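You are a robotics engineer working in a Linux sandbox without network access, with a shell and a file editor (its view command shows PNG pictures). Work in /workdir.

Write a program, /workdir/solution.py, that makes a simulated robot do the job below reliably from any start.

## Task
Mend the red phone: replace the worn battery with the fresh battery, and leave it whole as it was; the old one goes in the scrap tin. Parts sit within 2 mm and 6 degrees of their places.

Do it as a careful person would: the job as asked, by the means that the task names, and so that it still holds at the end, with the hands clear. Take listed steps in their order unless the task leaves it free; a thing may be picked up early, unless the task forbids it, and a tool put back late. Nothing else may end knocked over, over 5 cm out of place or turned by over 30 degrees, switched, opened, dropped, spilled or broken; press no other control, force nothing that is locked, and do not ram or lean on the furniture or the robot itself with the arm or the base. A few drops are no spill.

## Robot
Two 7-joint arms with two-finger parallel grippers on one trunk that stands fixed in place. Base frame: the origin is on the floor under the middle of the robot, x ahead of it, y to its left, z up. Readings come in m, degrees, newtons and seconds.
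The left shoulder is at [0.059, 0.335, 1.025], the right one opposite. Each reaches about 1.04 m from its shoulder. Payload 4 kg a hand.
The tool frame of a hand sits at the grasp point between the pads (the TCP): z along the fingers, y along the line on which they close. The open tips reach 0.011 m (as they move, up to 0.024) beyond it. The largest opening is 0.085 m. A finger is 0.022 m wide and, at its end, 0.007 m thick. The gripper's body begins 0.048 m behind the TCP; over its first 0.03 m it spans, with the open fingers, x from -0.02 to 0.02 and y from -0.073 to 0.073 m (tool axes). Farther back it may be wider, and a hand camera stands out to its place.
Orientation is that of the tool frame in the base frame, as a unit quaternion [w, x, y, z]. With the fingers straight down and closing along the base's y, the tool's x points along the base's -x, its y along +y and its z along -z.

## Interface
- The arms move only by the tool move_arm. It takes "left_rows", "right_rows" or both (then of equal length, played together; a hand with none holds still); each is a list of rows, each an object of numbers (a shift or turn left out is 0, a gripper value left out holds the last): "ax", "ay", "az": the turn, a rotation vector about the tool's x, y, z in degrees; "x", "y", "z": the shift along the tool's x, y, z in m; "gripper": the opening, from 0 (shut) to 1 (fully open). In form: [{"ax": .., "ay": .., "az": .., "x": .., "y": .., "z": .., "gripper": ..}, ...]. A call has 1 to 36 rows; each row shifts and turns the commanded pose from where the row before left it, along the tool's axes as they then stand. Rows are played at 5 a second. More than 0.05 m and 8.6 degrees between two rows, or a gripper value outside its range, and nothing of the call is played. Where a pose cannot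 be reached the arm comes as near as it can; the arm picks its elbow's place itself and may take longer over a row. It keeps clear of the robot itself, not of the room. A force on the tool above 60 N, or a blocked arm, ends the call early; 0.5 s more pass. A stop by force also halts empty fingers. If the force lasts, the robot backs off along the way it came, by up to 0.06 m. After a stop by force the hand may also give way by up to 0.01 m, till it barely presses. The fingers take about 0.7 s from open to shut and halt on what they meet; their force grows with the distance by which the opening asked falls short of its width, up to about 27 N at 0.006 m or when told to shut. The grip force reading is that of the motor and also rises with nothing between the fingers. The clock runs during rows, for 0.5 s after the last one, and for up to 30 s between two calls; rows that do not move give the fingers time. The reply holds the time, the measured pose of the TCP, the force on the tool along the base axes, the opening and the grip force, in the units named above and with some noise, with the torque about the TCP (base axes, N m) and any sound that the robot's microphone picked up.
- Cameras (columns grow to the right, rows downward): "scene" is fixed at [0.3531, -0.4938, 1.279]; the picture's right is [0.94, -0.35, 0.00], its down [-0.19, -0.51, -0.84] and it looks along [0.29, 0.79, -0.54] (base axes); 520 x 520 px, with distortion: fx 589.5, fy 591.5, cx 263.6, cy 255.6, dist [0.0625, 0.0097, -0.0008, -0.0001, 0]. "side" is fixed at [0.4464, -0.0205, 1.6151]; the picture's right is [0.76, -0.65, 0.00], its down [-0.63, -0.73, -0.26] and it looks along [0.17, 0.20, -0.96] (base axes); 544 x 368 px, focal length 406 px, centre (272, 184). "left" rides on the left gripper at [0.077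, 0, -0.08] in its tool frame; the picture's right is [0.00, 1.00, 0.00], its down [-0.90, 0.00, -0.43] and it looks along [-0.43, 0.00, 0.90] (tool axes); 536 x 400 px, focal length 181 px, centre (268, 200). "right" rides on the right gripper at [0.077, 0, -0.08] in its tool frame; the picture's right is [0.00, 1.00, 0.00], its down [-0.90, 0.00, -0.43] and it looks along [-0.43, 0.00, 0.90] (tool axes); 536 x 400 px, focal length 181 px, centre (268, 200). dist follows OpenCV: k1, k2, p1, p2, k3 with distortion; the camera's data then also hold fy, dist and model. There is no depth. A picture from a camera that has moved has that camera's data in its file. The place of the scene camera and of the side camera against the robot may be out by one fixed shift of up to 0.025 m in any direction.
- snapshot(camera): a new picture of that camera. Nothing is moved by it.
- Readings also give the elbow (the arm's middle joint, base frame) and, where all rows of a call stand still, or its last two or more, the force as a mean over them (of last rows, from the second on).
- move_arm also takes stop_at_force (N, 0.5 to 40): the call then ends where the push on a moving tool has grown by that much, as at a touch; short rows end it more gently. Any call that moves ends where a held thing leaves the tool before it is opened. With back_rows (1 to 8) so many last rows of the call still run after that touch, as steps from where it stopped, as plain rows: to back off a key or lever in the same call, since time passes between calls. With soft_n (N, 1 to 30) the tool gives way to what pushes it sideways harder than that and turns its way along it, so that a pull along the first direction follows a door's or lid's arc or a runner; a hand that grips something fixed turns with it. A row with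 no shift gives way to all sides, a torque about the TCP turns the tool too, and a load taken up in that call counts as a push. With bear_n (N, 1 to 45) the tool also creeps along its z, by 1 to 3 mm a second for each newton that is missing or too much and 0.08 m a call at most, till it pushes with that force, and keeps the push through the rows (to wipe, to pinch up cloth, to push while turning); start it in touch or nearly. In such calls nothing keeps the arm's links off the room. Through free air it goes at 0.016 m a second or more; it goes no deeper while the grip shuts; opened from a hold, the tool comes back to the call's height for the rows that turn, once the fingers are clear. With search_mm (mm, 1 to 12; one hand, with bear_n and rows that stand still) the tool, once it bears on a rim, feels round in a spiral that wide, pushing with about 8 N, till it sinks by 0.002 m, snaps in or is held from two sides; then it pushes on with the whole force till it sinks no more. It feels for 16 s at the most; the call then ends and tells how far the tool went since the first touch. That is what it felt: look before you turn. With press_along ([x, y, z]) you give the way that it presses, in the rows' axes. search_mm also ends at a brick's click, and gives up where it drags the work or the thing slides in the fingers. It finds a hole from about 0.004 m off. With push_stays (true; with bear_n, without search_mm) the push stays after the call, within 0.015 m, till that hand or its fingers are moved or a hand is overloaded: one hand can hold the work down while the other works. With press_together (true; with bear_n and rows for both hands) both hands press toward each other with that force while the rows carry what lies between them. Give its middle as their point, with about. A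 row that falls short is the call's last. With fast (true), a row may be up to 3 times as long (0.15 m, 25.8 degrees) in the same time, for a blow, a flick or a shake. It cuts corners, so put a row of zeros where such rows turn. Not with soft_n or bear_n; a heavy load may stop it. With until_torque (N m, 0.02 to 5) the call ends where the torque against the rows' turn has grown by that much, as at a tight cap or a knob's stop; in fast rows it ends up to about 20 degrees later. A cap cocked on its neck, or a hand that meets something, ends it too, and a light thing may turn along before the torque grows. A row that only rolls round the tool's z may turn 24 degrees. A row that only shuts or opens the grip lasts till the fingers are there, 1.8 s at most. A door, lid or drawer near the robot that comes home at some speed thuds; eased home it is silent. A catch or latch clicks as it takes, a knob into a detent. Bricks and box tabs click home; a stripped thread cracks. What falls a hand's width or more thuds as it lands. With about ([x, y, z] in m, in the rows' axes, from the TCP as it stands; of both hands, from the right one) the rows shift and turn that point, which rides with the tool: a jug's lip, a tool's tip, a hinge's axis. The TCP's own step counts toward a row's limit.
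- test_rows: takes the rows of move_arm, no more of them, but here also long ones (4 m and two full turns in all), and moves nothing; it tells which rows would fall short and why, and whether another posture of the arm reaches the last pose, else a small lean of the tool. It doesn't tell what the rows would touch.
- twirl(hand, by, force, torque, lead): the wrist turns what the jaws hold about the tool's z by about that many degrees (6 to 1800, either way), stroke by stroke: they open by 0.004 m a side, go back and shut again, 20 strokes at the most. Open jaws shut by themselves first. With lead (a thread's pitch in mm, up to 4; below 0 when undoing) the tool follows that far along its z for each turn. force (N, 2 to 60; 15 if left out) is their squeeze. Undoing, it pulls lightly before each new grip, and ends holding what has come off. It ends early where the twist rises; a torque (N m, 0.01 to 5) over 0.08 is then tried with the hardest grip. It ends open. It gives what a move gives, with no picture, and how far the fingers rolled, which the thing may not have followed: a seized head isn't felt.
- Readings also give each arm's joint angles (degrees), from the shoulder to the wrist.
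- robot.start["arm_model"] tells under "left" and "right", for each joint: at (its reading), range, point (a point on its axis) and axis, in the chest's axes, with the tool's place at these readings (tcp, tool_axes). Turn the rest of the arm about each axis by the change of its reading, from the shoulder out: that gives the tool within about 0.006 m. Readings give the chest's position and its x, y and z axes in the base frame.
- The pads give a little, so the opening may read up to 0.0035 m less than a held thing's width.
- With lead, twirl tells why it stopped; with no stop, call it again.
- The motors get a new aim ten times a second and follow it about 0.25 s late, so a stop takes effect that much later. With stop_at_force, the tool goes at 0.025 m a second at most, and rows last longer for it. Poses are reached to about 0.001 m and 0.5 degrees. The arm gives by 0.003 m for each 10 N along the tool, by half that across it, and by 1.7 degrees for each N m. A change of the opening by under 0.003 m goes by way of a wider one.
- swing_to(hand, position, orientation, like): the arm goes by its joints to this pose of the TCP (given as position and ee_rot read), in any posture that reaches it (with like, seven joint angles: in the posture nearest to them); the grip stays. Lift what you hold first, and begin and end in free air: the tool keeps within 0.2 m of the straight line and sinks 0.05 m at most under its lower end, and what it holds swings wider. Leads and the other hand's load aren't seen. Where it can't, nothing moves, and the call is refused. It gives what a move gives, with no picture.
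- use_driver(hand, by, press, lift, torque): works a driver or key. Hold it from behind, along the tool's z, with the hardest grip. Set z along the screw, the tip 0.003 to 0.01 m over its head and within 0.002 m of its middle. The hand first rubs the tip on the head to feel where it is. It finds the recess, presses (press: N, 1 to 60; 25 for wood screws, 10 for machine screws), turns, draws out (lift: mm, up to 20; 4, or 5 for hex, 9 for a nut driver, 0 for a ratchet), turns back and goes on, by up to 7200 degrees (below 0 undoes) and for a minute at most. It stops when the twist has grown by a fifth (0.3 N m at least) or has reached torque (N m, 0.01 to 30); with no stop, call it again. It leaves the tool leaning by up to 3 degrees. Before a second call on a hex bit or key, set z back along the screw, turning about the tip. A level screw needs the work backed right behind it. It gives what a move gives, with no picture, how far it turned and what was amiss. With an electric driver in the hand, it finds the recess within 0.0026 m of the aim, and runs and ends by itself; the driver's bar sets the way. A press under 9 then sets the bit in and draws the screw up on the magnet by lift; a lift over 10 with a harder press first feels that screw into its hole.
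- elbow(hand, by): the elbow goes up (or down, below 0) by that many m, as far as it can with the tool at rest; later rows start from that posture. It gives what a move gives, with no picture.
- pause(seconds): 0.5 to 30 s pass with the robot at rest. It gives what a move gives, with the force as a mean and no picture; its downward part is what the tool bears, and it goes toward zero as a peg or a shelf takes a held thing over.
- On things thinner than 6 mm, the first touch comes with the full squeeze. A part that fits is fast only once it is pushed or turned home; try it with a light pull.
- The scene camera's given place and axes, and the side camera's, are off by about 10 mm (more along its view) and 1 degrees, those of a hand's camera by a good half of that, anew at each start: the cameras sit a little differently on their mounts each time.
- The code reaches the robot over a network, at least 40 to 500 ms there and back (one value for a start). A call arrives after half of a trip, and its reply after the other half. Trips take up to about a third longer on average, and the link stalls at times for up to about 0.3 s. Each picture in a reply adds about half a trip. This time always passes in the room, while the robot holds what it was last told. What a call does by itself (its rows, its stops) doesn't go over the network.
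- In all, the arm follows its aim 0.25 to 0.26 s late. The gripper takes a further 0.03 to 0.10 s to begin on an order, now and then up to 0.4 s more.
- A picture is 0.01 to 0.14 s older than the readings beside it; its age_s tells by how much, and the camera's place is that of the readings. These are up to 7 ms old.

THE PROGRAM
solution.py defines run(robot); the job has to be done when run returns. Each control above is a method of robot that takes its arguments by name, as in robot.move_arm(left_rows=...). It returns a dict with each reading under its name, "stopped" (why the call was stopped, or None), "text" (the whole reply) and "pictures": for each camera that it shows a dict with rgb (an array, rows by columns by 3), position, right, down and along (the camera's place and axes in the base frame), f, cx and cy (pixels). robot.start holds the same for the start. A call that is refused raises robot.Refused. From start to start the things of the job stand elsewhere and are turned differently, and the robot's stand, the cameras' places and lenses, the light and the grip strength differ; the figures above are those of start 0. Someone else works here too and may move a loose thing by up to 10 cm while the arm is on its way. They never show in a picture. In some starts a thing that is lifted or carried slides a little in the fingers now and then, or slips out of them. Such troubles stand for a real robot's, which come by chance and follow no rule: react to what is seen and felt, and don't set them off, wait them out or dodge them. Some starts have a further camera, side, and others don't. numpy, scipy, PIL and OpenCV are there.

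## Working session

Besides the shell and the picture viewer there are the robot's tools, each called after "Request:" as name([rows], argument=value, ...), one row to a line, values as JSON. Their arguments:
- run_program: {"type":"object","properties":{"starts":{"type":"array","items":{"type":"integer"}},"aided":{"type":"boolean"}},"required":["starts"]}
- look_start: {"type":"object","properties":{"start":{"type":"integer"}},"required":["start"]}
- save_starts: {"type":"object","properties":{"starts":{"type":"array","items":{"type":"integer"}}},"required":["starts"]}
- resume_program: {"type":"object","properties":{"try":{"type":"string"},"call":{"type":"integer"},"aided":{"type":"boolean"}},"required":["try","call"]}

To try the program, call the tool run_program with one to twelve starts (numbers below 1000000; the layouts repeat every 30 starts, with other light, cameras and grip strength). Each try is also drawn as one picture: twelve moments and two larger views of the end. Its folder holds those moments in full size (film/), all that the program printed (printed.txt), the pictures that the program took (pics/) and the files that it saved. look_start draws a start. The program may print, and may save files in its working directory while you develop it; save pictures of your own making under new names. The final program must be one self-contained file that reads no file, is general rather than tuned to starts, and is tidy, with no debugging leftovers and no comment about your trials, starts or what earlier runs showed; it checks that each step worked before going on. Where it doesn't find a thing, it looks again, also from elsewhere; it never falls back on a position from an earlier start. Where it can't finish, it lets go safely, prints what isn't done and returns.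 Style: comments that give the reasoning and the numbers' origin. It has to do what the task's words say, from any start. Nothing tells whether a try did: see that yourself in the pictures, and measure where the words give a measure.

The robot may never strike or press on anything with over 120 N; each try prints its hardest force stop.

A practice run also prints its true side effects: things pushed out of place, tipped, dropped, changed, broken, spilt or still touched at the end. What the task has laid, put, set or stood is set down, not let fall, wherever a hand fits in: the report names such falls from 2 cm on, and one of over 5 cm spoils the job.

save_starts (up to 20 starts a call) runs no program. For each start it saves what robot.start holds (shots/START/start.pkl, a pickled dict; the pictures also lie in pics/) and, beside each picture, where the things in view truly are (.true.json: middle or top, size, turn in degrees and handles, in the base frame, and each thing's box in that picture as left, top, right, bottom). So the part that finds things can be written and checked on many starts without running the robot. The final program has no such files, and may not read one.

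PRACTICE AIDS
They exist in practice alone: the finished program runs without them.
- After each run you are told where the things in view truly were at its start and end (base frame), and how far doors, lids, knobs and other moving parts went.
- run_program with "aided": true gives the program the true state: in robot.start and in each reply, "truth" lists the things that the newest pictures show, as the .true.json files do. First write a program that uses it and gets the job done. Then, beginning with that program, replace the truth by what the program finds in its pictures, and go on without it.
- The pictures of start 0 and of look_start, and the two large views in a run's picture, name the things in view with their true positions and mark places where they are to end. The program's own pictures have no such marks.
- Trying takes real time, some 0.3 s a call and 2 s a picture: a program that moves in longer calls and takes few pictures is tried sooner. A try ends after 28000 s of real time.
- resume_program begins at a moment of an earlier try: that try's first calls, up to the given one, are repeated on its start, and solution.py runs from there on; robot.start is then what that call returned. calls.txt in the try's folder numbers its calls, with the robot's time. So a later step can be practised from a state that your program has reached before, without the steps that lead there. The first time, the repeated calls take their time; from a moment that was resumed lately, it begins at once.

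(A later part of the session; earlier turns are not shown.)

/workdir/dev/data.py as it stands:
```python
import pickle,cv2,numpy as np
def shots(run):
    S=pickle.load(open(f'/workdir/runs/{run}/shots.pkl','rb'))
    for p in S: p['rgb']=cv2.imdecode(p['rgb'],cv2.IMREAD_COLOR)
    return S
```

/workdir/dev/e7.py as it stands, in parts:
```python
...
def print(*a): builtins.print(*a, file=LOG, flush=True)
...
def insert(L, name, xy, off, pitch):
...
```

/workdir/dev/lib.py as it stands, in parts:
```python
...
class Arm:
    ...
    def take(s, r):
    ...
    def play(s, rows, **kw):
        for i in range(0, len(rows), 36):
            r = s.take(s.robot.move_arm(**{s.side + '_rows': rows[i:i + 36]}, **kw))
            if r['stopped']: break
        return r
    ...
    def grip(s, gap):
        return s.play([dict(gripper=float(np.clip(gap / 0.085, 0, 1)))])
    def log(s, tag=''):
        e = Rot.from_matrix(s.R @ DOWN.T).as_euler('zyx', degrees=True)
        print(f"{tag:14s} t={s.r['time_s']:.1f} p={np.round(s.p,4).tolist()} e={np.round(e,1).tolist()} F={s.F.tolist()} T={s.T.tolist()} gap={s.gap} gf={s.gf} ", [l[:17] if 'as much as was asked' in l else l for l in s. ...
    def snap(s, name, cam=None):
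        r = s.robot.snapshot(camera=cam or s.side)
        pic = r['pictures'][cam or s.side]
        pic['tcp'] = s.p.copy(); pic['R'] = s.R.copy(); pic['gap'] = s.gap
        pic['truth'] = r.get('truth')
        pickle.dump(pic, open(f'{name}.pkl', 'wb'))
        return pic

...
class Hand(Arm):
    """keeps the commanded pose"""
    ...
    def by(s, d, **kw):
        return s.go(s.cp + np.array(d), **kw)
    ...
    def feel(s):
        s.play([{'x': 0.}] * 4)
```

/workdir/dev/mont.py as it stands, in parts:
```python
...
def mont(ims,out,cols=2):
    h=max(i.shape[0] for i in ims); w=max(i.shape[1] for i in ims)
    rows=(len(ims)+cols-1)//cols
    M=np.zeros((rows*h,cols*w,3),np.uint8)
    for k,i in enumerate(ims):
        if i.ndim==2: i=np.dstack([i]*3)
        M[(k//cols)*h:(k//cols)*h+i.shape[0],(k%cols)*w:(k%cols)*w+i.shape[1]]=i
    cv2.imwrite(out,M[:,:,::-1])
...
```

```bash
cd /workdir; grep -v '^  @' runs/012_start41/log.txt | cut -c1-260; echo ------; grep -v '^  @' runs/012_start7/log.txt | cut -c1-260 | sed -n 1,60p
```

```text
shell top 0.7708786244058989 [ 0.5 -0.2  1.1]
grasp red back shell [0.678, 0.05, 0.768] -90.0 0 [0.764, 0.771]
grip pitch 0   t=39.0 p=[0.6765, 0.05, 0.7858] e=[-0.1, 0.1, 0.1] F=[-0.3, -0.4, 0.3] T=[0.01, -0.01, -0.01] gap=0.0581 gf=30.8  []
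   inhand gripped red back shell [1.5, 0.0, -17.8] -90.0 0 0.0581
   # 41.1 ['heard: pop'] [0.6776, 0.0502, 0.7946] 0.0581
   inhand lifted red back shell [1.4, -0.2, -17.1] -90.0 0 0.0581
spot (np.float64(0.13509256086106292), array([0.543, 0.045]), 90)
   inhand over red back shell [-0.1, 1.1, -18.2] 0.0 0 0.0581
   inhand down red back shell [-0.3, 1.0, -18.4] 0.0 0 0.0581
grasp battery strap [0.671, 0.05, 0.767] -90.0 0 [0.764, 0.769]
grip pitch 0   t=66.6 p=[0.6713, 0.0499, 0.7845] e=[0.0, 0.0, 0.3] F=[-0.3, -0.4, -0.1] T=[0.05, 0.0, -0.02] gap=0.0528 gf=30.8  []
   inhand gripped battery strap [-0.3, 0.1, -17.5] -90.0 0 0.0528
   # 68.7 ['heard: pop'] [0.6713, 0.0499, 0.7951] 0.0528
   inhand lifted battery strap [-0.4, -0.4, -17.0] -90.0 0 0.0528
spot (np.float64(0.1530522786501396), array([ 0.558, -0.045]), 90)
   inhand over battery strap [-0.2, -0.3, -18.5] 0.0 0 0.0528
   inhand down battery strap [-0.4, -0.6, -18.0] 0.0 0 0.0528
grasp worn battery [0.671, 0.05, 0.766] -90.0 0 [0.764, 0.768]
grip pitch 0   t=89.2 p=[0.6719, 0.0483, 0.792] e=[0.2, -0.1, 0.0] F=[-0.6, 0.4, 6.0] T=[0.0, 0.06, 0.01] gap=0.0 gf=20.7  []
LOST worn battery t=89.2 p=[0.6719, 0.0483, 0.792] e=[0.2, -0.1, 0.0] F=[-0.6, 0.4, 6.0] T=[0.0, 0.06, 0.01] gap=0.0 gf=20.7  []
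   now {'name': 'worn battery', 'centre': [0.671, 0.05, 0.766], 'size': [0.045, 0.06, 0.005], 'yaw': -90.0, 'tilt': 0, 'foot_top_z': [0.764, 0.768]}
grasp worn battery [0.671, 0.05, 0.766] -90.0 0 [0.764, 0.768]
grip pitch 0   t=100.6 p=[0.673, 0.0493, 0.792] e=[-0.1, -0.1, -0.0] F=[0.2, -0.7, 5.2] T=[0.02, 0.02, 0.02] gap=0.0003 gf=20.9  []
LOST worn battery t=100.6 p=[0.673, 0.0493, 0.792] e=[-0.1, -0.1, -0.0] F=[0.2, -0.7, 5.2] T=[0.02, 0.02, 0.02] gap=0.0003 gf=20.9  []
   now {'name': 'worn battery', 'centre': [0.671, 0.05, 0.766], 'size': [0.045, 0.06, 0.005], 'yaw': -90.0, 'tilt': 0, 'foot_top_z': [0.764, 0.768]}
grasp worn battery [0.671, 0.05, 0.766] -90.0 0 [0.764, 0.768]
grip pitch 0   t=110.2 p=[0.6727, 0.0499, 0.7918] e=[-0.1, -0.2, -0.0] F=[0.9, 0.4, 5.6] T=[-0.02, 0.05, 0.02] gap=0.0 gf=20.8  []
LOST worn battery t=110.2 p=[0.6727, 0.0499, 0.7918] e=[-0.1, -0.2, -0.0] F=[0.9, 0.4, 5.6] T=[-0.02, 0.05, 0.02] gap=0.0 gf=20.8  []
   now {'name': 'worn battery', 'centre': [0.671, 0.05, 0.766], 'size': [0.045, 0.06, 0.005], 'yaw': -90.0, 'tilt': 0, 'foot_top_z': [0.764, 0.768]}
grasp fresh battery [0.657, -0.061, 0.754] -93.0 0 [0.752, 0.757]
grip pitch 1   t=119.3 p=[0.6567, -0.0613, 0.7746] e=[-3.0, -0.9, -0.0] F=[0.5, 0.2, -1.1] T=[0.03, -0.03, 0.04] gap=0.045 gf=30.4  []
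   inhand gripped fresh battery [0.3, 0.3, -20.6] -93.0 1 0.045
   inhand lifted fresh battery [-0.6, 0.9, -20.3] -93.0 1 0.045
   inhand align fresh battery [0.1, 0.6, -19.6] -90.0 1 0.045
touch          t=131.3 p=[0.6713, 0.0507, 0.791] e=[0.0, -1.1, 0.1] F=[0.0, -0.9, 0.3] T=[0.03, 0.03, 0.01] gap=0.045 gf=30.1  ['stopped in row 7 ']
press          t=133.0 p=[0.671, 0.0506, 0.791] e=[0.0, -1.3, 0.2] F=[0.6, 0.4, 2.9] T=[0.06, 0.04, -0.04] gap=0.045 gf=30.5  []
press          t=134.7 p=[0.6712, 0.05, 0.7908] e=[0.1, -1.1, 0.3] F=[0.2, 2.2, 5.2] T=[0.15, 0.16, 0.0] gap=0.045 gf=31.2  []
press          t=136.3 p=[0.6716, 0.0496, 0.7907] e=[0.1, -1.3, 0.3] F=[-2.5, 1.4, 9.5] T=[0.23, 0.19, 0.0] gap=0.045 gf=30.5  []
   inhand in fresh battery [0.4, 0.4, -20.7] -90.0 0 0.045
   inhand align fresh battery [0.0, 0.0, -20.0] -90.0 1 0.045
touch          t=147.2 p=[0.6706, 0.0495, 0.7909] e=[0.1, -1.3, 0.1] F=[0.4, 0.6, 1.3] T=[0.02, 0.02, -0.01] gap=0.045 gf=30.9  ['stopped in row 6 ']
press          t=148.8 p=[0.671, 0.0493, 0.7908] e=[0.0, -1.3, 0.2] F=[0.5, -0.2, 1.4] T=[0.08, 0.06, 0.0] gap=0.045 gf=30.9  []
press          t=150.7 p=[0.6706, 0.0495, 0.7907] e=[0.0, -1.3, 0.2] F=[0.6, 0.3, 5.2] T=[0.08, 0.13, -0.01] gap=0.045 gf=30.2  []
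press          t=152.4 p=[0.6707, 0.0493, 0.7906] e=[0.1, -1.1, 0.3] F=[-1.6, 0.5, 9.5] T=[0.17, 0.18, 0.02] gap=0.045 gf=30.6  []
   inhand in fresh battery [0.3, -0.3, -20.6] -90.0 0 0.045
   inhand align fresh battery [0.5, 0.3, -20.0] -90.0 1 0.045
touch          t=164.0 p=[0.6706, 0.0496, 0.7909] e=[0.1, -1.1, 0.1] F=[0.0, -0.4, 0.5] T=[0.01, 0.03, -0.02] gap=0.045 gf=30.8  ['stopped in row 6 ']
press          t=165.7 p=[0.6707, 0.0492, 0.7907] e=[0.1, -1.3, 0.3] F=[-0.8, 0.3, 4.7] T=[0.11, 0.13, -0.02] gap=0.045 gf=30.2  []
press          t=167.3 p=[0.671, 0.0487, 0.7908] e=[0.1, -1.3, 0.5] F=[-1.8, 1.5, 6.8] T=[0.16, 0.17, -0.01] gap=0.045 gf=30.8  []
press          t=169.0 p=[0.6712, 0.0485, 0.7908] e=[0.1, -1.1, 0.3] F=[-1.4, 0.7, 10.1] T=[0.21, 0.17, 0.01] gap=0.045 gf=30.5  []
   inhand in fresh battery [-0.2, 0.5, -20.8] -90.0 0 0.045
   inhand align fresh battery [1.0, -0.7, -19.6] -90.0 1 0.045
touch          t=183.0 p=[0.6705, 0.0514, 0.7909] e=[0.1, -1.1, 0.1] F=[0.7, -0.1, 0.3] T=[0.03, 0.02, 0.0] gap=0.045 gf=30.2  ['stopped in row 5 ']
press          t=184.7 p=[0.6706, 0.0513, 0.7907] e=[0.1, -1.1, 0.2] F=[-0.8, 0.2, 4.1] T=[0.1, 0.1, 0.01] gap=0.045 gf=30.2  []
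press          t=186.3 p=[0.6709, 0.0512, 0.7906] e=[0.1, -1.1, 0.3] F=[-1.1, 0.4, 5.7] T=[0.14, 0.14, -0.02] gap=0.045 gf=30.0  []
press          t=187.9 p=[0.671, 0.0512, 0.7906] e=[0.1, -1.3, 0.3] F=[0.1, 1.0, 8.3] T=[0.2, 0.13, 0.0] gap=0.045 gf=30.4  []
   inhand in fresh battery [0.0, -0.2, -20.6] -90.0 0 0.045
FAILED fresh battery
grasp battery strap [0.558, -0.045, 0.743] 0.0 0 [0.74, 0.746]
grip pitch 0   t=200.9 p=[0.5576, -0.0447, 0.7622] e=[90.0, -0.2, -0.0] F=[-0.6, -0.3, 0.2] T=[-0.01, -0.01, -0.01] gap=0.053 gf=30.9  []
   inhand gripped battery strap [0.4, -0.3, -19.2] 0.0 0 0.053
   inhand lifted battery strap [0.4, -1.1, -19.2] 0.0 0 0.053
   inhand align battery strap [-0.4, 0.5, -19.6] -90.0 0 0.053
touch          t=215.5 p=[0.6706, 0.0495, 0.79] e=[-0.1, 0.0, -0.0] F=[-0.5, -0.1, 0.4] T=[-0.03, 0.0, -0.01] gap=0.053 gf=30.9  ['stopped in row 5 ']
press          t=217.1 p=[0.6708, 0.0496, 0.7899] e=[-0.2, 0.0, -0.0] F=[-0.9, -0.5, 2.6] T=[0.0, 0.02, 0.02] gap=0.053 gf=31.0  []
press          t=218.8 p=[0.671, 0.0497, 0.7898] e=[-0.1, -0.2, -0.0] F=[0.1, 0.1, 5.0] T=[0.01, 0.01, 0.04] gap=0.053 gf=30.4  []
press          t=220.4 p=[0.6713, 0.0494, 0.7899] e=[-0.1, -0.2, -0.0] F=[-0.5, 0.6, 7.7] T=[-0.01, 0.06, -0.01] gap=0.053 gf=30.5  []
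   inhand in battery strap [-0.3, 0.6, -18.9] -90.0 0 0.053
   inhand align battery strap [-0.8, -0.1, -18.9] -90.0 0 0.053
touch          t=233.6 p=[0.6716, 0.0497, 0.7901] e=[-0.1, 0.0, -0.0] F=[-0.4, -0.5, 0.8] T=[-0.02, -0.02, 0.02] gap=0.053 gf=31.0  ['stopped in row 5 ']
press          t=235.2 p=[0.6716, 0.0504, 0.79] e=[-0.1, 0.0, -0.0] F=[-0.5, 0.1, 3.7] T=[0.04, 0.01, 0.02] gap=0.053 gf=30.9  []
press          t=236.8 p=[0.6714, 0.0506, 0.79] e=[-0.1, -0.1, -0.0] F=[0.3, -0.5, 3.9] T=[-0.03, 0.03, 0.03] gap=0.053 gf=30.3  []
press          t=238.5 p=[0.6719, 0.0502, 0.7898] e=[-0.1, -0.2, -0.0] F=[-1.3, 1.0, 7.3] T=[0.03, 0.02, -0.03] gap=0.053 gf=30.6  []
   inhand in battery strap [-0.9, -0.2, -18.8] -90.0 0 0.053
   inhand align battery strap [-1.2, -0.4, -19.3] -90.0 0 0.053
touch          t=252.2 p=[0.6714, 0.0496, 0.7946] e=[-0.1, -0.0, 0.1] F=[-0.6, -0.8, 1.8] T=[0.02, 0.0, 0.02] gap=0.053 gf=30.5  ['stopped in row 3 ']
press          t=253.9 p=[0.6708, 0.0499, 0.7945] e=[-0.1, -0.0, 0.2] F=[-1.1, -0.2, 2.4] T=[0.06, 0.01, 0.0] gap=0.053 gf=30.6  []
   # 255.5 ['heard: pop'] [0.6712, 0.0499, 0.794] 0.053
press          t=255.5 p=[0.6712, 0.0499, 0.794] e=[-0.1, -0.1, 0.2] F=[-0.6, 0.1, 4.6] T=[0.15, 0.06, 0.0] gap=0.053 gf=30.7  ['heard: pop']
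press          t=257.1 p=[0.6724, 0.05, 0.7937] e=[-0.1, -0.2, 0.3] F=[-1.8, 0.6, 8.6] T=[0.22, 0.03, 0.02] gap=0.053 gf=30.4  []
   inhand in battery strap [-0.4, 0.0, -18.7] -90.0 0 0.053
   # 258.2 ['heard: snap'] [0.6725, 0.0499, 0.7947] 0.053
   inhand align battery strap [-1.2, 0.5, -18.9] -90.0 0 0.053
   # 265.9 ['heard: pop'] [0.6733, 0.0491, 0.7945] 0.053
touch          t=265.9 p=[0.6733, 0.0491, 0.7945] e=[-0.2, -0.0, 0.1] F=[-0.2, -0.1, 1.1] T=[0.01, 0.01, -0.01] gap=0.053 gf=30.4  ['heard: pop', 'stopped in row 3 ']
press          t=267.5 p=[0.6735, 0.0487, 0.7942] e=[-0.1, -0.1, 0.2] F=[-0.2, 1.4, 4.9] T=[0.14, 0.04, 0.02] gap=0.053 gf=30.8  []
press          t=269.1 p=[0.6736, 0.0487, 0.7941] e=[-0.1, -0.2, 0.2] F=[-1.2, -0.3, 6.1] T=[0.15, 0.03, 0.0] gap=0.053 gf=30.9  []
press          t=270.8 p=[0.6739, 0.0483, 0.7939] e=[-0.1, -0.2, 0.2] F=[-1.0, -0.8, 6.3] T=[0.19, 0.03, 0.01] gap=0.053 gf=30.5  []
   inhand in battery strap [-0.9, 0.7, -18.9] -90.0 1 0.053
FAILED battery strap
grasp red back shell [0.543, 0.045, 0.744] 0.0 0 [0.74, 0.748]
grip pitch 0   t=283.4 p=[0.5447, 0.0448, 0.7599] e=[89.8, -0.1, -0.2] F=[-0.4, 0.1, -0.7] T=[-0.02, 0.02, 0.03] gap=0.0579 gf=30.5  []
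   inhand gripped red back shell [0.3, 0.2, -15.9] 0.0 0 0.0579
   inhand lifted red back shell [0.3, 0.2, -16.1] 0.0 0 0.0579
   # 291.0 ['heard: snap'] [0.68, 0.0487, 0.7926] 0.0579
   inhand align red back shell [0.7, -0.1, -16.3] -90.0 0 0.0579
touch          t=301.6 p=[0.6781, 0.0503, 0.7879] e=[0.1, 0.1, -0.0] F=[-0.8, 1.2, -0.7] T=[-0.01, 0.02, 0.02] gap=0.0579 gf=30.7  ['stopped in row 7 ']
press          t=303.3 p=[0.6781, 0.0502, 0.7878] e=[0.0, 0.1, -0.0] F=[-0.8, 1.2, 3.2] T=[0.0, 0.04, -0.03] gap=0.0579 gf=30.7  []
press          t=304.9 p=[0.6782, 0.0502, 0.7878] e=[0.0, 0.1, -0.1] F=[-1.9, 0.1, 6.9] T=[0.0, 0.13, -0.02] gap=0.0579 gf=30.7  []
press          t=306.5 p=[0.6782, 0.0502, 0.7878] e=[0.0, 0.1, -0.1] F=[-3.5, 1.9, 7.6] T=[0.01, 0.16, -0.02] gap=0.0579 gf=30.6  []
   inhand in red back shell [0.8, -0.2, -16.8] -90.0 0 0.0579
   inhand align red back shell [0.1, 0.0, -16.0] -90.0 0 0.0579
touch          t=319.8 p=[0.678, 0.0508, 0.7877] e=[0.1, 0.1, -0.0] F=[0.0, -0.2, -0.1] T=[0.05, 0.01, 0.03] gap=0.0579 gf=30.5  ['stopped in row 6 ']
press          t=321.5 p=[0.6776, 0.0514, 0.7875] e=[0.1, 0.1, -0.0] F=[1.7, 0.0, 2.4] T=[-0.06, 0.05, 0.01] gap=0.0579 gf=30.6  []
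press          t=323.1 p=[0.6776, 0.0514, 0.7875] e=[0.1, 0.1, -0.0] F=[-1.5, 0.7, 6.9] T=[0.0, 0.12, 0.02] gap=0.0579 gf=30.8  []
press          t=324.8 p=[0.6776, 0.0514, 0.7875] e=[0.1, 0.1, -0.1] F=[-2.3, 1.8, 9.7] T=[-0.03, 0.14, -0.02] gap=0.0579 gf=30.4  []
   inhand in red back shell [0.4, -0.4, -16.5] -90.0 0 0.0579
   # 325.8 ['heard: pop'] [0.6796, 0.0511, 0.7911] 0.0579
   inhand align red back shell [0.5, -0.2, -16.1] -90.0 0 0.0579
   # 334.1 ['heard: snap'] [0.6784, 0.0498, 0.7876] 0.0579
touch          t=334.1 p=[0.6784, 0.0498, 0.7876] e=[0.1, 0.1, -0.0] F=[0.2, 0.6, 0.9] T=[-0.05, 0.0, -0.02] gap=0.0579 gf=30.6  ['heard: snap', 'stopped in row 7 ']
   inhand in red back shell [0.6, 0.2, -15.6] -90.0 0 0.0579
------
shell top 0.7707065658212043 [ 0.3 -0.3 -0.3]
grasp red back shell [0.678, 0.2, 0.768] -90.0 0 [0.764, 0.771]
grip pitch 0   t=60.2 p=[0.6783, 0.2001, 0.7849] e=[0.0, 0.0, -0.0] F=[0.5, -0.5, 0.7] T=[0.0, 0.02, -0.02] gap=0.058 gf=40.3  []
   inhand gripped red back shell [-0.3, -0.1, -16.9] -90.0 0 0.058
   # 62.4 ['heard: pop'] [0.6779, 0.2001, 0.7951] 0.058
   inhand lifted red back shell [0.2, 0.2, -16.4] -90.0 0 0.058
spot (np.float64(0.1364734406395618), array([0.543, 0.22 ]), 90)
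   inhand over red back shell [0.0, 0.0, -16.8] 0.0 0 0.058
   inhand down red back shell [-0.3, 0.2, -17.1] 0.0 0 0.058
grasp battery strap [0.671, 0.2, 0.767] -90.0 0 [0.764, 0.769]
grip pitch 0   t=89.9 p=[0.6705, 0.1998, 0.785] e=[-0.0, 0.1, 0.2] F=[1.3, 0.4, -0.5] T=[0.0, 0.0, 0.01] gap=0.0527 gf=40.3  []
   inhand gripped battery strap [0.5, 0.2, -18.0] -90.0 0 0.0527
   # 92.2 ['heard: pop'] [0.6695, 0.1996, 0.7951] 0.0527
   inhand lifted battery strap [0.9, -0.3, -18.9] -90.0 0 0.0527
spot (np.float64(0.09486832980505139), array([0.708, 0.11 ]), 0)
   inhand over battery strap [0.4, 0.5, -17.5] -90.0 0 0.0527
   inhand down battery strap [0.4, -0.1, -18.3] -90.0 0 0.0527
grasp worn battery [0.671, 0.2, 0.766] -90.0 0 [0.764, 0.768]
grip pitch 0   t=115.7 p=[0.6703, 0.2001, 0.7877] e=[-0.0, 0.2, 0.1] F=[-2.4, -0.6, 0.9] T=[-0.02, -0.04, -0.01] gap=0.0451 gf=40.0  []
   inhand gripped worn battery [0.7, -0.1, -21.7] -90.0 0 0.0451
   # 117.9 ['heard: pop'] [0.6718, 0.1999, 0.7984] 0.0451
   inhand lifted worn battery [1.3, -0.2, -21.4] -90.0 0 0.0451
   inhand over worn battery [0.9, -0.3, -21.5] -69.0 0 0.0451
   # 122.9 ['stopped in row 2 (left hand): the held thing left the tool; the commanded pose is now the measured one'] [0.6577, 0.3238, 0.8039] 0.0047
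LOST worn battery t=122.9 p=[0.6577, 0.3238, 0.8039] e=[21.2, -0.4, -0.0] F=[-1.5, -0.7, 8.6] T=[0.01, -0.01, 0.04] gap=0.0047 gf=37.9  ['stopped in row 2 (left hand): the held thing left the tool; the commanded pose is now the measured one']
   now {'name': 'worn battery', 'centre': [0.658, 0.325, 0.767], 'size': [0.045, 0.06, 0.005], 'yaw': -69.0, 'tilt': 90, 'foot_top_z': [0.744, 0.789]}
grasp worn battery [0.658, 0.325, 0.767] -69.0 90 [0.744, 0.789]
grip pitch 0   t=134.6 p=[0.6587, 0.3244, 0.7818] e=[21.1, 0.5, 0.0] F=[-0.1, 0.9, 0.0] T=[-0.03, -0.03, 0.01] gap=0.0045 gf=37.6  []
LOST worn battery t=134.6 p=[0.6587, 0.3244, 0.7818] e=[21.1, 0.5, 0.0] F=[-0.1, 0.9, 0.0] T=[-0.03, -0.03, 0.01] gap=0.0045 gf=37.6  []
   now {'name': 'worn battery', 'centre': [0.657, 0.324, 0.767], 'size': [0.045, 0.06, 0.005], 'yaw': 158.0, 'tilt': 90, 'foot_top_z': [0.744, 0.789]}
grasp worn battery [0.657, 0.324, 0.767] 158.0 90 [0.744, 0.789]
grip pitch 0   t=147.9 p=[0.6576, 0.3248, 0.7822] e=[67.8, 0.6, 0.0] F=[0.5, 0.3, 0.1] T=[-0.01, -0.01, -0.02] gap=0.0043 gf=37.2  []
LOST worn battery t=147.9 p=[0.6576, 0.3248, 0.7822] e=[67.8, 0.6, 0.0] F=[0.5, 0.3, 0.1] T=[-0.01, -0.01, -0.02] gap=0.0043 gf=37.2  []
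   now {'name': 'worn battery', 'centre': [0.656, 0.325, 0.767], 'size': [0.045, 0.06, 0.005], 'yaw': 159.0, 'tilt': 90, 'foot_top_z': [0.744, 0.789]}
grasp fresh battery [0.63, 0.104, 0.754] -99.0 0 [0.752, 0.757]
grip pitch 0   t=165.7 p=[0.6289, 0.1034, 0.7702] e=[-8.9, 0.5, 0.0] F=[-0.3, 0.7, 1.9] T=[0.01, 0.03, 0.0] gap=0.0453 gf=40.4  []
   inhand gripped fresh battery [1.1, -0.4, -16.2] -99.0 0 0.0453
   inhand lifted fresh battery [1.7, -0.1, -16.4] -99.0 0 0.0453
   inhand align fresh battery [1.4, -0.2, -19.5] -90.0 1 0.0453
   # 176.0 ['heard: snap'] [0.6695, 0.2, 0.7855] 0.0453
touch          t=176.0 p=[0.6695, 0.2, 0.7855] e=[-0.2, 0.2, -0.1] F=[-1.3, 0.5, -0.7] T=[0.0, -0.2, -0.01] gap=0.0453 gf=40.8  ['heard: snap', 'stopped in row 6 ']
   inhand in fresh battery [1.5, 0.0, -19.5] -90.0 1 0.0453
grasp battery strap [0.708, 0.11, 0.743] -90.0 0 [0.74, 0.746]
grip pitch 0   t=191.9 p=[0.7084, 0.11, 0.7616] e=[-0.1, 0.3, -0.1] F=[0.7, -0.5, -0.7] T=[-0.03, 0.03, 0.02] gap=0.0527 gf=40.4  []
   inhand gripped battery strap [-0.4, 0.0, -18.6] -90.0 0 0.0527
   inhand lifted battery strap [-0.1, 0.5, -19.0] -90.0 0 0.0527
   inhand align battery strap [-1.3, -0.3, -19.3] -90.0 0 0.0527
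   # 205.1 ['heard: snap'] [0.6716, 0.2001, 0.7852] 0.0527
touch          t=205.1 p=[0.6716, 0.2001, 0.7852] e=[-0.1, 0.3, -0.2] F=[2.1, -2.1, -0.7] T=[-0.06, -0.01, -0.01] gap=0.0527 gf=40.8  ['heard: snap', 'stopped in row 8 ']
   inhand in battery strap [-0.6, -0.1, -18.2] -90.0 0 0.0527
grasp red back shell [0.543, 0.22, 0.744] 0.0 0 [0.74, 0.748]
grip pitch 0   t=220.0 p=[0.5426, 0.2209, 0.7625] e=[90.2, 0.3, -0.0] F=[0.0, -0.6, 0.0] T=[-0.02, 0.01, 0.04] gap=0.0581 gf=40.6  []
   inhand gripped red back shell [0.4, -0.9, -18.5] 0.0 0 0.0581
   inhand lifted red back shell [0.5, -1.7, -19.0] 0.0 0 0.0581
   inhand align red back shell [-1.6, -0.2, -18.2] -90.0 1 0.0581
   # 240.4 ['heard: snap'] [0.6795, 0.1997, 0.7863] 0.0581
touch          t=240.4 p=[0.6795, 0.1997, 0.7863] e=[0.1, 0.1, 0.3] F=[0.2, -0.5, -2.3] T=[0.16, -0.32, 0.06] gap=0.0581 gf=40.8  ['heard: snap', 'stopped in row 9 ']
   inhand in red back shell [-1.5, 0.3, -18.3] -90.0 0 0.0581
```

View /workdir/start0/pics/000_scene.png

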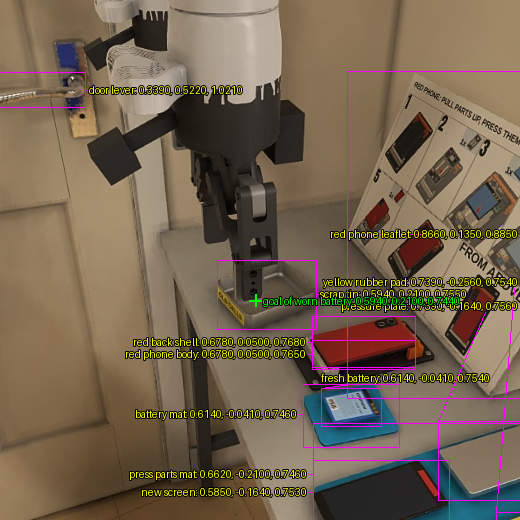

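```bash
cd /workdir; ls runs/012_start41; grep -n "" runs/012_start41/calls.txt | sed -n 50,80p | cut -c1-250; grep '^  @' runs/012_start41/log.txt | cut -c1-200 | sed -n 20,34p
cat > /tmp/a.py <<'E'
import sys; sys.path.insert(0,'dev')
from data import *; from mont import mont
S=shots('012_start41')
ims=[]
for p in S:
    if 'worn' in p['tag']:
        print(p['tag'],p['tcp'],p['gap'],p['t']); ims.append(p['rgb'][::-1,::-1])
mont(ims[:4],'/tmp/a.png',2)
E
python3 /tmp/a.py
```

```text
calls.txt
film
film.png
log.txt
pics
printed.txt
shots.pkl
solution.py
50:50 57.5 s move_arm
51:51 58.4 s move_arm
52:52 59.2 s move_arm
53:53 60.1 s move_arm
54:54 60.9 s move_arm
55:55 61.8 s move_arm
56:56 62.6 s move_arm
57:57 62.8 s snapshot
58:58 64.9 s move_arm
59:59 66.6 s move_arm
60:60 66.8 s snapshot
61:61 68.7 s move_arm
62:62 69.7 s move_arm
63:63 69.8 s snapshot
64:64 73.3 s move_arm
65:65 73.5 s snapshot
66:66 74.8 s move_arm
67:67 76.7 s move_arm
68:68 76.8 s snapshot
69:69 77.9 s move_arm
70:70 79.1 s move_arm
71:71 79.3 s snapshot
72:72 80.4 s move_arm
73:73 83.6 s move_arm
74:74 83.8 s snapshot
75:75 84.8 s move_arm
76:76 85.7 s move_arm
77:77 85.8 s snapshot
78:78 87.8 s move_arm
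79:79 89.2 s move_arm
80:80 90.8 s move_arm
  @ gripped battery strap elbow 0.1845 0.1845 [23.4, 64.6, -3.5, 46.4, 3.7, 69.2, 153.7]
  @ lifted battery strap elbow 0.1887 0.1887 [23.4, 62.9, -3.8, 45.4, 3.8, 72.0, 153.6]
  @ over battery strap elbow 0.094 0.094 [43.4, 55.4, 15.1, 62.5, -14.0, 63.9, 61.7]
  @ down battery strap elbow 0.0863 0.0863 [43.9, 59.2, 15.4, 64.6, -15.6, 58.0, 62.7]
  @ laid battery strap elbow 0.095 0.095 [43.9, 54.5, 15.6, 62.9, -14.0, 64.2, 61.6]
  @ hover worn battery elbow 0.1924 0.1924 [22.8, 62.2, -5.0, 44.7, 4.6, 73.3, 153.4]
  @ near worn battery elbow 0.1883 0.1891 [22.8, 63.4, -5.1, 46.4, 4.8, 70.3, 153.1]
  @ lost worn battery elbow 0.1902 0.1902 [23.4, 60.8, -3.9, 44.1, 3.6, 75.1, 153.9]
  @ hover worn battery elbow 0.1881 0.1902 [23.3, 62.0, -4.0, 44.4, 3.7, 73.6, 153.9]
  @ near worn battery elbow 0.1866 0.1892 [23.1, 63.5, -4.2, 46.2, 4.0, 70.3, 153.8]
  @ lost worn battery elbow 0.1907 0.1907 [23.1, 61.4, -4.8, 42.9, 4.4, 76.0, 153.6]
  @ hover worn battery elbow 0.1908 0.1936 [23.0, 62.4, -4.9, 43.8, 4.5, 74.1, 153.6]
  @ near worn battery elbow 0.188 0.1902 [22.8, 63.6, -5.0, 46.1, 4.8, 70.4, 153.4]
  @ lost worn battery elbow 0.1883 0.1883 [23.2, 60.8, -3.8, 44.4, 3.5, 74.8, 154.0]
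  @ hover fresh battery elbow 0.1237 0.1912 [32.5, 71.2, -4.1, 26.1, 4.5, 82.0, 148.6]
hover worn battery [0.6711 0.0501 0.8224] 0.0853 83.6
near worn battery [0.6706 0.05   0.7987] 0.0532 85.7
lost worn battery [0.6694 0.0487 0.841 ] 0.0852 90.8
hover worn battery [0.6713 0.0487 0.8253] 0.0852 93.0
near worn battery [0.6714 0.0498 0.7984] 0.0531 97.1
lost worn battery [0.6705 0.0488 0.8403] 0.0852 102.2
hover worn battery [0.6716 0.0494 0.8244] 0.0852 104.3
near worn battery [0.671  0.0499 0.7984] 0.053 106.7
lost worn battery [0.6704 0.0513 0.8398] 0.0853 111.9
```

View /tmp/a.png

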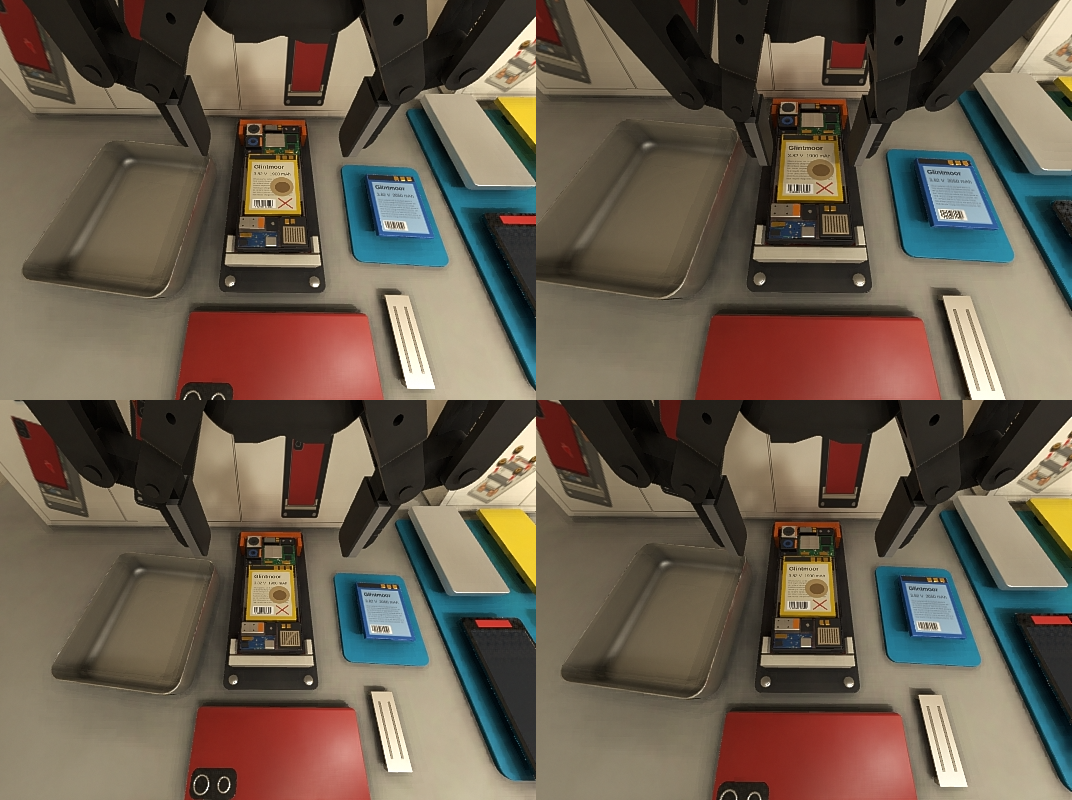

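```bash
cd /workdir; for s in 0 3 4 7 17 23 31; do grep -A1 'grasp worn' runs/012_start$s/log.txt | cut -c1-200 | sed -n 2p;  grep -A4 'grasp worn' runs/012_start$s/log.txt | grep 'grip pitch' | head -1| cut -c1-160; done
cat > dev/e8.py <<'E'
def run(robot):
    L = Hand(robot, 'left'); L.log('start')
    for k in range(6):
        L.by([0, 0, -0.002], hold=3); L.log('down')
    L.snap('a')
    for g in (0.049, 0.045, 0.041, 0.037):
        L.grip(g); L.feel(); L.log('grip %.3f' % g)
    L.snap('b')
E
cat dev/lib.py dev/e8.py > solution.py
```

```text
  @ near worn battery elbow 0.1866 0.1874 [23.2, 63.5, -3.7, 46.2, 3.5, 70.3, 154.0]
grip pitch 0   t=110.7 p=[0.6712, 0.0501, 0.7868] e=[-0.1, 0.0, -0.1] F=[-0.3, -0.2, 0.7] T=[0.0, 0.01, 0.0] gap=0.0451 gf=27.0  []
  @ near worn battery elbow 0.2856 0.2856 [8.1, 56.5, -8.5, 62.6, 8.0, 61.3, 163.2]
grip pitch 0   t=92.0 p=[0.6708, 0.2001, 0.7865] e=[0.1, -0.2, 0.0] F=[0.1, 0.2, 0.4] T=[-0.01, -0.01, -0.05] gap=0.0452 gf=30.5  []
  @ near worn battery elbow 0.2596 0.2596 [11.5, 66.3, -12.3, 40.8, 11.7, 73.6, 160.2]
grip pitch 0   t=97.5 p=[0.7219, 0.15, 0.7866] e=[0.0, 0.0, -0.2] F=[1.2, 0.1, -0.1] T=[0.03, -0.02, -0.01] gap=0.0453 gf=37.2  []
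  @ near worn battery elbow 0.2803 0.2845 [8.7, 56.5, -7.5, 62.3, 7.3, 61.7, 163.7]
grip pitch 0   t=115.7 p=[0.6703, 0.2001, 0.7877] e=[-0.0, 0.2, 0.1] F=[-2.4, -0.6, 0.9] T=[-0.02, -0.04, -0.01] gap=0.0451 gf=40.0  []
  @ near worn battery elbow 0.2824 0.2824 [8.6, 64.0, -7.4, 45.4, 7.1, 71.0, 165.7]
grip pitch 0   t=105.1 p=[0.7214, 0.1999, 0.787] e=[0.1, 0.0, 0.2] F=[-0.1, -0.7, 0.3] T=[0.03, 0.0, 0.02] gap=0.045 gf=20.3  []
  @ near worn battery elbow 0.2192 0.2192 [18.6, 60.4, -4.8, 53.3, 4.4, 66.5, 157.0]
grip pitch 0   t=95.6 p=[0.6705, 0.0996, 0.7862] e=[0.2, 0.1, -0.0] F=[-0.1, 0.9, 0.3] T=[0.04, -0.03, -0.01] gap=0.0452 gf=29.8  ['heard: pop']
  @ near worn battery elbow 0.2452 0.2452 [14.5, 57.9, -4.1, 58.9, 3.8, 63.2, 161.6]
grip pitch 0   t=99.9 p=[0.6708, 0.1499, 0.7875] e=[0.0, -0.1, -0.0] F=[-0.4, -0.2, -0.5] T=[0.01, -0.04, 0.0] gap=0.0452 gf=24.3  []
```

Request:
resume_program(try="012_start41", call=76, aided=true)

```text
start 41: the program ran to its end; ended at 103 s after 16 calls; force stops 0; side effects: bs frame is still touched; bs worn is still touched; picture: runs/013_start41/film.png
truly, at the start (base frame, m): red phone body middle [0.678, 0.05, 0.765], turned -90.0 degrees; fresh battery middle [0.657, -0.061, 0.754], turned -93.0 degrees; red back shell middle [0.678, 0.05, 0.768], turned -90.0 degrees; tin top [0.648, 0.165, 0.744], turned -97.0 degrees; scrap tin middle [0.648, 0.165, 0.755], turned -97.0 degrees; new screen middle [0.585, -0.164, 0.753], turned -90.0 degrees; blue phone middle [0.585, -0.256, 0.756], turned -90.0 degrees; red phone leaflet middle [0.848, 0.139, 0.885], turned -90.0 degrees; press parts mat middle [0.662, -0.21, 0.746], turned -90.0 degrees; battery mat middle [0.657, -0.061, 0.746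], turned -93.0 degrees
truly, at the end (base frame, m): red phone body middle [0.678, 0.05, 0.765], turned -90.0 degrees; fresh battery middle [0.657, -0.061, 0.754], turned -93.0 degrees; battery strap middle [0.558, -0.046, 0.743], turned 0.0 degrees; red back shell middle [0.543, 0.045, 0.744], turned 0.0 degrees; worn battery middle [0.671, 0.05, 0.766], turned -90.0 degrees; tin top [0.648, 0.165, 0.744], turned -97.0 degrees; battery mat middle [0.657, -0.061, 0.746], turned -93.0 degrees; scrap tin middle [0.648, 0.165, 0.755], turned -97.0 degrees; red phone leaflet middle [0.848, 0.139, 0.885], turned -90.0 degrees; pressure plate middle [0.739, -0.164, 0.756], turned -90.0 degrees; new screen middle [0.585, -0.164, 0.753], turned -90.0 degrees; press parts mat middle [0.662, -0.21, 0.746], turned -90.0 degrees; yellow rubber pad middle [0.739, -0.256, 0.754], turned -90.0 degrees; blue phone middle [0.585, -0.256, 0.756], turned -90.0 degrees
start          t=84.3 p=[0.6713, 0.0493, 0.798] e=[0.1, -0.1, 0.0] F=[0.6, -0.2, 0.5] T=[0.01, 0.02, 0.02] gap=0.0532 gf=0.0  []
down           t=85.8 p=[0.6712, 0.0494, 0.7953] e=[0.1, -0.1, 0.0] F=[0.1, 0.4, 0.1] T=[0.0, 0.0, 0.0] gap=0.0532 gf=0.0  []
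down           t=87.2 p=[0.6699, 0.0485, 0.792] e=[0.1, -0.1, 0.0] F=[-0.2, -1.0, 0.6] T=[-0.01, 0.0, 0.0] gap=0.0532 gf=0.0  []
down           t=88.6 p=[0.67, 0.0488, 0.791] e=[0.1, -0.1, 0.0] F=[-0.6, 0.9, 1.2] T=[0.01, 0.01, 0.02] gap=0.0532 gf=0.0  []
down           t=90.1 p=[0.6696, 0.0498, 0.7891] e=[0.1, -0.1, 0.0] F=[-0.4, 0.1, 0.0] T=[-0.02, -0.02, -0.01] gap=0.0532 gf=0.1  []
down           t=91.5 p=[0.6705, 0.0495, 0.787] e=[0.1, -0.1, 0.0] F=[-0.2, -0.2, -0.6] T=[-0.02, -0.01, 0.0] gap=0.0532 gf=0.0  []
down           t=93.0 p=[0.6704, 0.0495, 0.7852] e=[0.1, -0.1, 0.0] F=[0.8, 0.4, -0.3] T=[-0.01, 0.0, 0.01] gap=0.0532 gf=0.0  []
grip 0.049     t=95.7 p=[0.6705, 0.0495, 0.7853] e=[0.1, -0.1, 0.0] F=[-0.8, 0.1, 0.1] T=[0.05, -0.01, 0.0] gap=0.049 gf=0.1  []
grip 0.045     t=98.2 p=[0.6705, 0.0498, 0.7853] e=[0.1, -0.1, 0.0] F=[-0.6, 1.4, 0.5] T=[0.04, -0.03, -0.04] gap=0.0452 gf=1.1  []
grip 0.041     t=100.9 p=[0.6704, 0.0497, 0.7854] e=[0.1, -0.1, 0.1] F=[-0.1, 1.1, -0.4] T=[0.01, 0.02, -0.02] gap=0.0452 gf=17.3  []
grip 0.037     t=103.2 p=[0.6704, 0.0497, 0.7854] e=[0.1, -0.1, 0.1] F=[0.2, 0.2, 0.2] T=[0.0, 0.0, 0.0] gap=0.0452 gf=29.6  []
```

```bash
cd /workdir; cat > dev/e8.py <<'E'
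def run(robot):
    L = Hand(robot, 'left'); L.log('start')
    L.feel(); L.log('still')
    for g in (0.049, 0.045, 0.041, 0.037):
        L.grip(g); L.log('grip %.3f' % g)
E
cat dev/lib.py dev/e8.py > solution.py
```

```text
(no output)
```

Request:
resume_program(try="012_start41", call=78, aided=true)

```text
start 41: the program ran to its end; ended at 92 s after 5 calls; force stops 0; side effects: bs worn is still touched; picture: runs/014_start41/film.png
truly, at the start (base frame, m): red phone body middle [0.678, 0.05, 0.765], turned -90.0 degrees; fresh battery middle [0.657, -0.061, 0.754], turned -93.0 degrees; red back shell middle [0.678, 0.05, 0.768], turned -90.0 degrees; tin top [0.648, 0.165, 0.744], turned -97.0 degrees; scrap tin middle [0.648, 0.165, 0.755], turned -97.0 degrees; new screen middle [0.585, -0.164, 0.753], turned -90.0 degrees; blue phone middle [0.585, -0.256, 0.756], turned -90.0 degrees; red phone leaflet middle [0.848, 0.139, 0.885], turned -90.0 degrees; press parts mat middle [0.662, -0.21, 0.746], turned -90.0 degrees; battery mat middle [0.657, -0.061, 0.746], turned -93.0 degrees
truly, at the end (base frame, m): red phone body middle [0.678, 0.05, 0.765], turned -90.0 degrees; fresh battery middle [0.657, -0.061, 0.754], turned -93.0 degrees; battery strap middle [0.558, -0.046, 0.743], turned 0.0 degrees; red back shell middle [0.543, 0.045, 0.744], turned 0.0 degrees; worn battery middle [0.671, 0.05, 0.766], turned -90.0 degrees; tin top [0.648, 0.165, 0.744], turned -97.0 degrees; battery mat middle [0.657, -0.061, 0.746], turned -93.0 degrees; scrap tin middle [0.648, 0.165, 0.755], turned -97.0 degrees; red phone leaflet middle [0.848, 0.139, 0.885], turned -90.0 degrees; pressure plate middle [0.739, -0.164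, 0.756], turned -90.0 degrees; new screen middle [0.585, -0.164, 0.753], turned -90.0 degrees; press parts mat middle [0.662, -0.21, 0.746], turned -90.0 degrees; yellow rubber pad middle [0.739, -0.256, 0.754], turned -90.0 degrees; blue phone middle [0.585, -0.256, 0.756], turned -90.0 degrees
start          t=86.4 p=[0.6708, 0.0487, 0.786] e=[0.1, 0.0, -0.0] F=[0.6, -0.2, 0.5] T=[0.01, 0.02, 0.02] gap=0.0532 gf=0.0  []
still          t=87.8 p=[0.6708, 0.0487, 0.7865] e=[0.1, -0.1, 0.0] F=[0.1, 0.4, 0.1] T=[0.0, 0.0, 0.0] gap=0.0532 gf=0.0  []
grip 0.049     t=88.8 p=[0.6707, 0.0487, 0.7864] e=[0.1, -0.1, 0.0] F=[-0.3, 0.5, 0.1] T=[-0.01, -0.04, 0.02] gap=0.0493 gf=0.0  []
grip 0.045     t=89.9 p=[0.6707, 0.0495, 0.7868] e=[0.1, 0.0, 0.1] F=[0.2, 2.7, 0.5] T=[0.09, 0.02, -0.02] gap=0.0459 gf=2.0  []
grip 0.041     t=91.1 p=[0.6705, 0.0494, 0.7869] e=[0.1, -0.1, 0.3] F=[-0.3, 2.0, 0.6] T=[0.06, -0.03, 0.0] gap=0.0452 gf=16.6  ['heard: pop']
grip 0.037     t=92.0 p=[0.6706, 0.0495, 0.7869] e=[0.1, 0.0, 0.2] F=[0.7, 2.3, -0.3] T=[0.15, -0.03, -0.01] gap=0.0452 gf=29.8  ['heard: snap']
```

```bash
cd /workdir; cat > dev/e8.py <<'E'
def run(robot):
    L = Hand(robot, 'left'); L.by([0,0,0.01], hold=2)
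    def e(): return np.round((L.p - L.cp) * 1e4).astype(int).tolist()
    out = []
    for step, hold in ((0.00005, 0), (0.0002, 0), (0.0005, 0), (0.0005, 3), (0.002, 0), (0.002, 3)):
        o = []
        for k in range(10):
            L.by([0, step * (1 if k < 5 else -1), 0], hold=hold); o.append(e())
        print(step, hold, o)
    o = []
    for k in range(6):
        L.play([{'x': 0.}] * (1 if k < 3 else 5)); o.append(e())
    print('zero', o)
    o = []
    for k in range(10):
        L.by([0, 0, 0.006 * (1 if k % 2 == 0 else -1)], step=0.001, stop_at_force=3); o.append(e())
    print('force', o)
    o = []
    for k in range(6):
        L.take(robot.pause(seconds=1)); o.append(e())
    print('pause', o)
E
cat dev/lib.py dev/e8.py > solution.py
```

```text
(no output)
```

Request:
resume_program(try="012_start41", call=76)

```text
start 41: the program ran to its end; ended at 186 s after 83 calls; force stops 0; side effects: none; picture: runs/015_start41/film.png
truly, at the start (base frame, m): red phone body middle [0.678, 0.05, 0.765], turned -90.0 degrees; fresh battery middle [0.657, -0.061, 0.754], turned -93.0 degrees; red back shell middle [0.678, 0.05, 0.768], turned -90.0 degrees; tin top [0.648, 0.165, 0.744], turned -97.0 degrees; scrap tin middle [0.648, 0.165, 0.755], turned -97.0 degrees; new screen middle [0.585, -0.164, 0.753], turned -90.0 degrees; blue phone middle [0.585, -0.256, 0.756], turned -90.0 degrees; red phone leaflet middle [0.848, 0.139, 0.885], turned -90.0 degrees; press parts mat middle [0.662, -0.21, 0.746], turned -90.0 degrees; battery mat middle [0.657, -0.061, 0.746], turned -93.0 degrees
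truly, at the end (base frame, m): red phone body middle [0.678, 0.05, 0.765], turned -90.0 degrees; fresh battery middle [0.657, -0.061, 0.754], turned -93.0 degrees; battery strap middle [0.558, -0.046, 0.743], turned 0.0 degrees; red back shell middle [0.543, 0.045, 0.744], turned 0.0 degrees; worn battery middle [0.671, 0.05, 0.766], turned -90.0 degrees; tin top [0.648, 0.165, 0.744], turned -97.0 degrees; battery mat middle [0.657, -0.061, 0.746], turned -93.0 degrees; scrap tin middle [0.648, 0.165, 0.755], turned -97.0 degrees; red phone leaflet middle [0.848, 0.139, 0.885], turned -90.0 degrees; pressure plate middle [0.739, -0.164, 0.756], turned -90.0 degrees; new screen middle [0.585, -0.164, 0.753], turned -90.0 degrees; press parts mat middle [0.662, -0.21, 0.746], turned -90.0 degrees; yellow rubber pad middle [0.739, -0.256, 0.754], turned -90.0 degrees; blue phone middle [0.585, -0.256, 0.756], turned -90.0 degrees
5e-05 0 [[-4, -8, -15], [-4, -8, -15], [-4, -9, -15], [-4, -10, -15], [-4, -11, -15], [-4, -10, -15], [-4, -9, -15], [-4, -9, -15], [-4, -8, -15], [-4, -8, -15]]
0.0002 0 [[-4, -9, -15], [1, -1, -17], [0, -4, -17], [2, -7, -3], [2, -9, -4], [-10, 0, -5], [-8, 1, -4], [-9, 3, -5], [-8, 5, -4], [-9, 6, -4]]
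0.0005 0 [[-9, 1, -4], [-9, -4, -4], [-13, 7, -9], [-14, 0, -9], [-14, 4, -4], [-6, -3, -3], [-5, 4, -3], [-12, -5, -11], [-20, -5, -11], [-7, -5, -10]]
0.0005 3 [[-8, -9, -10], [-13, 2, -9], [-13, -4, -11], [-6, 1, -12], [-6, -4, -12], [-6, 1, -12], [-12, -2, -8], [-9, -13, -20], [-8, -8, -17], [-8, -3, -18]]
0.002 0 [[-4, -3, -3], [1, -9, -8], [-1, -3, -19], [-6, 4, -22], [-12, 2, -21], [-6, -1, -12], [-5, 7, -20], [-8, 3, -9], [-2, -4, -6], [-13, -4, -11]]
0.002 3 [[-3, -3, -18], [-12, 1, -6], [-12, -1, 6], [-3, -1, -6], [-1, 2, -6], [-7, 9, -5], [-14, 5, -12], [-11, 4, -13], [-9, 10, -23], [-5, 4, -18]]
zero [[-5, 4, -17], [-5, 4, -17], [-5, 4, -17], [-5, 4, -17], [-5, 4, -17], [-5, 4, -17]]
force [[-13, 7, 2], [-17, -1, -14], [-8, -5, 7], [-9, -3, -8], [-3, -6, -8], [-9, -2, -13], [0, 5, -4], [-5, 2, -5], [-3, -4, 1], [-11, 4, -16]]
pause [[-10, 3, -14], [-10, 3, -14], [-10, 3, -14], [-10, 3, -14], [-10, 3, -14], [-10, 3, -14]]
```

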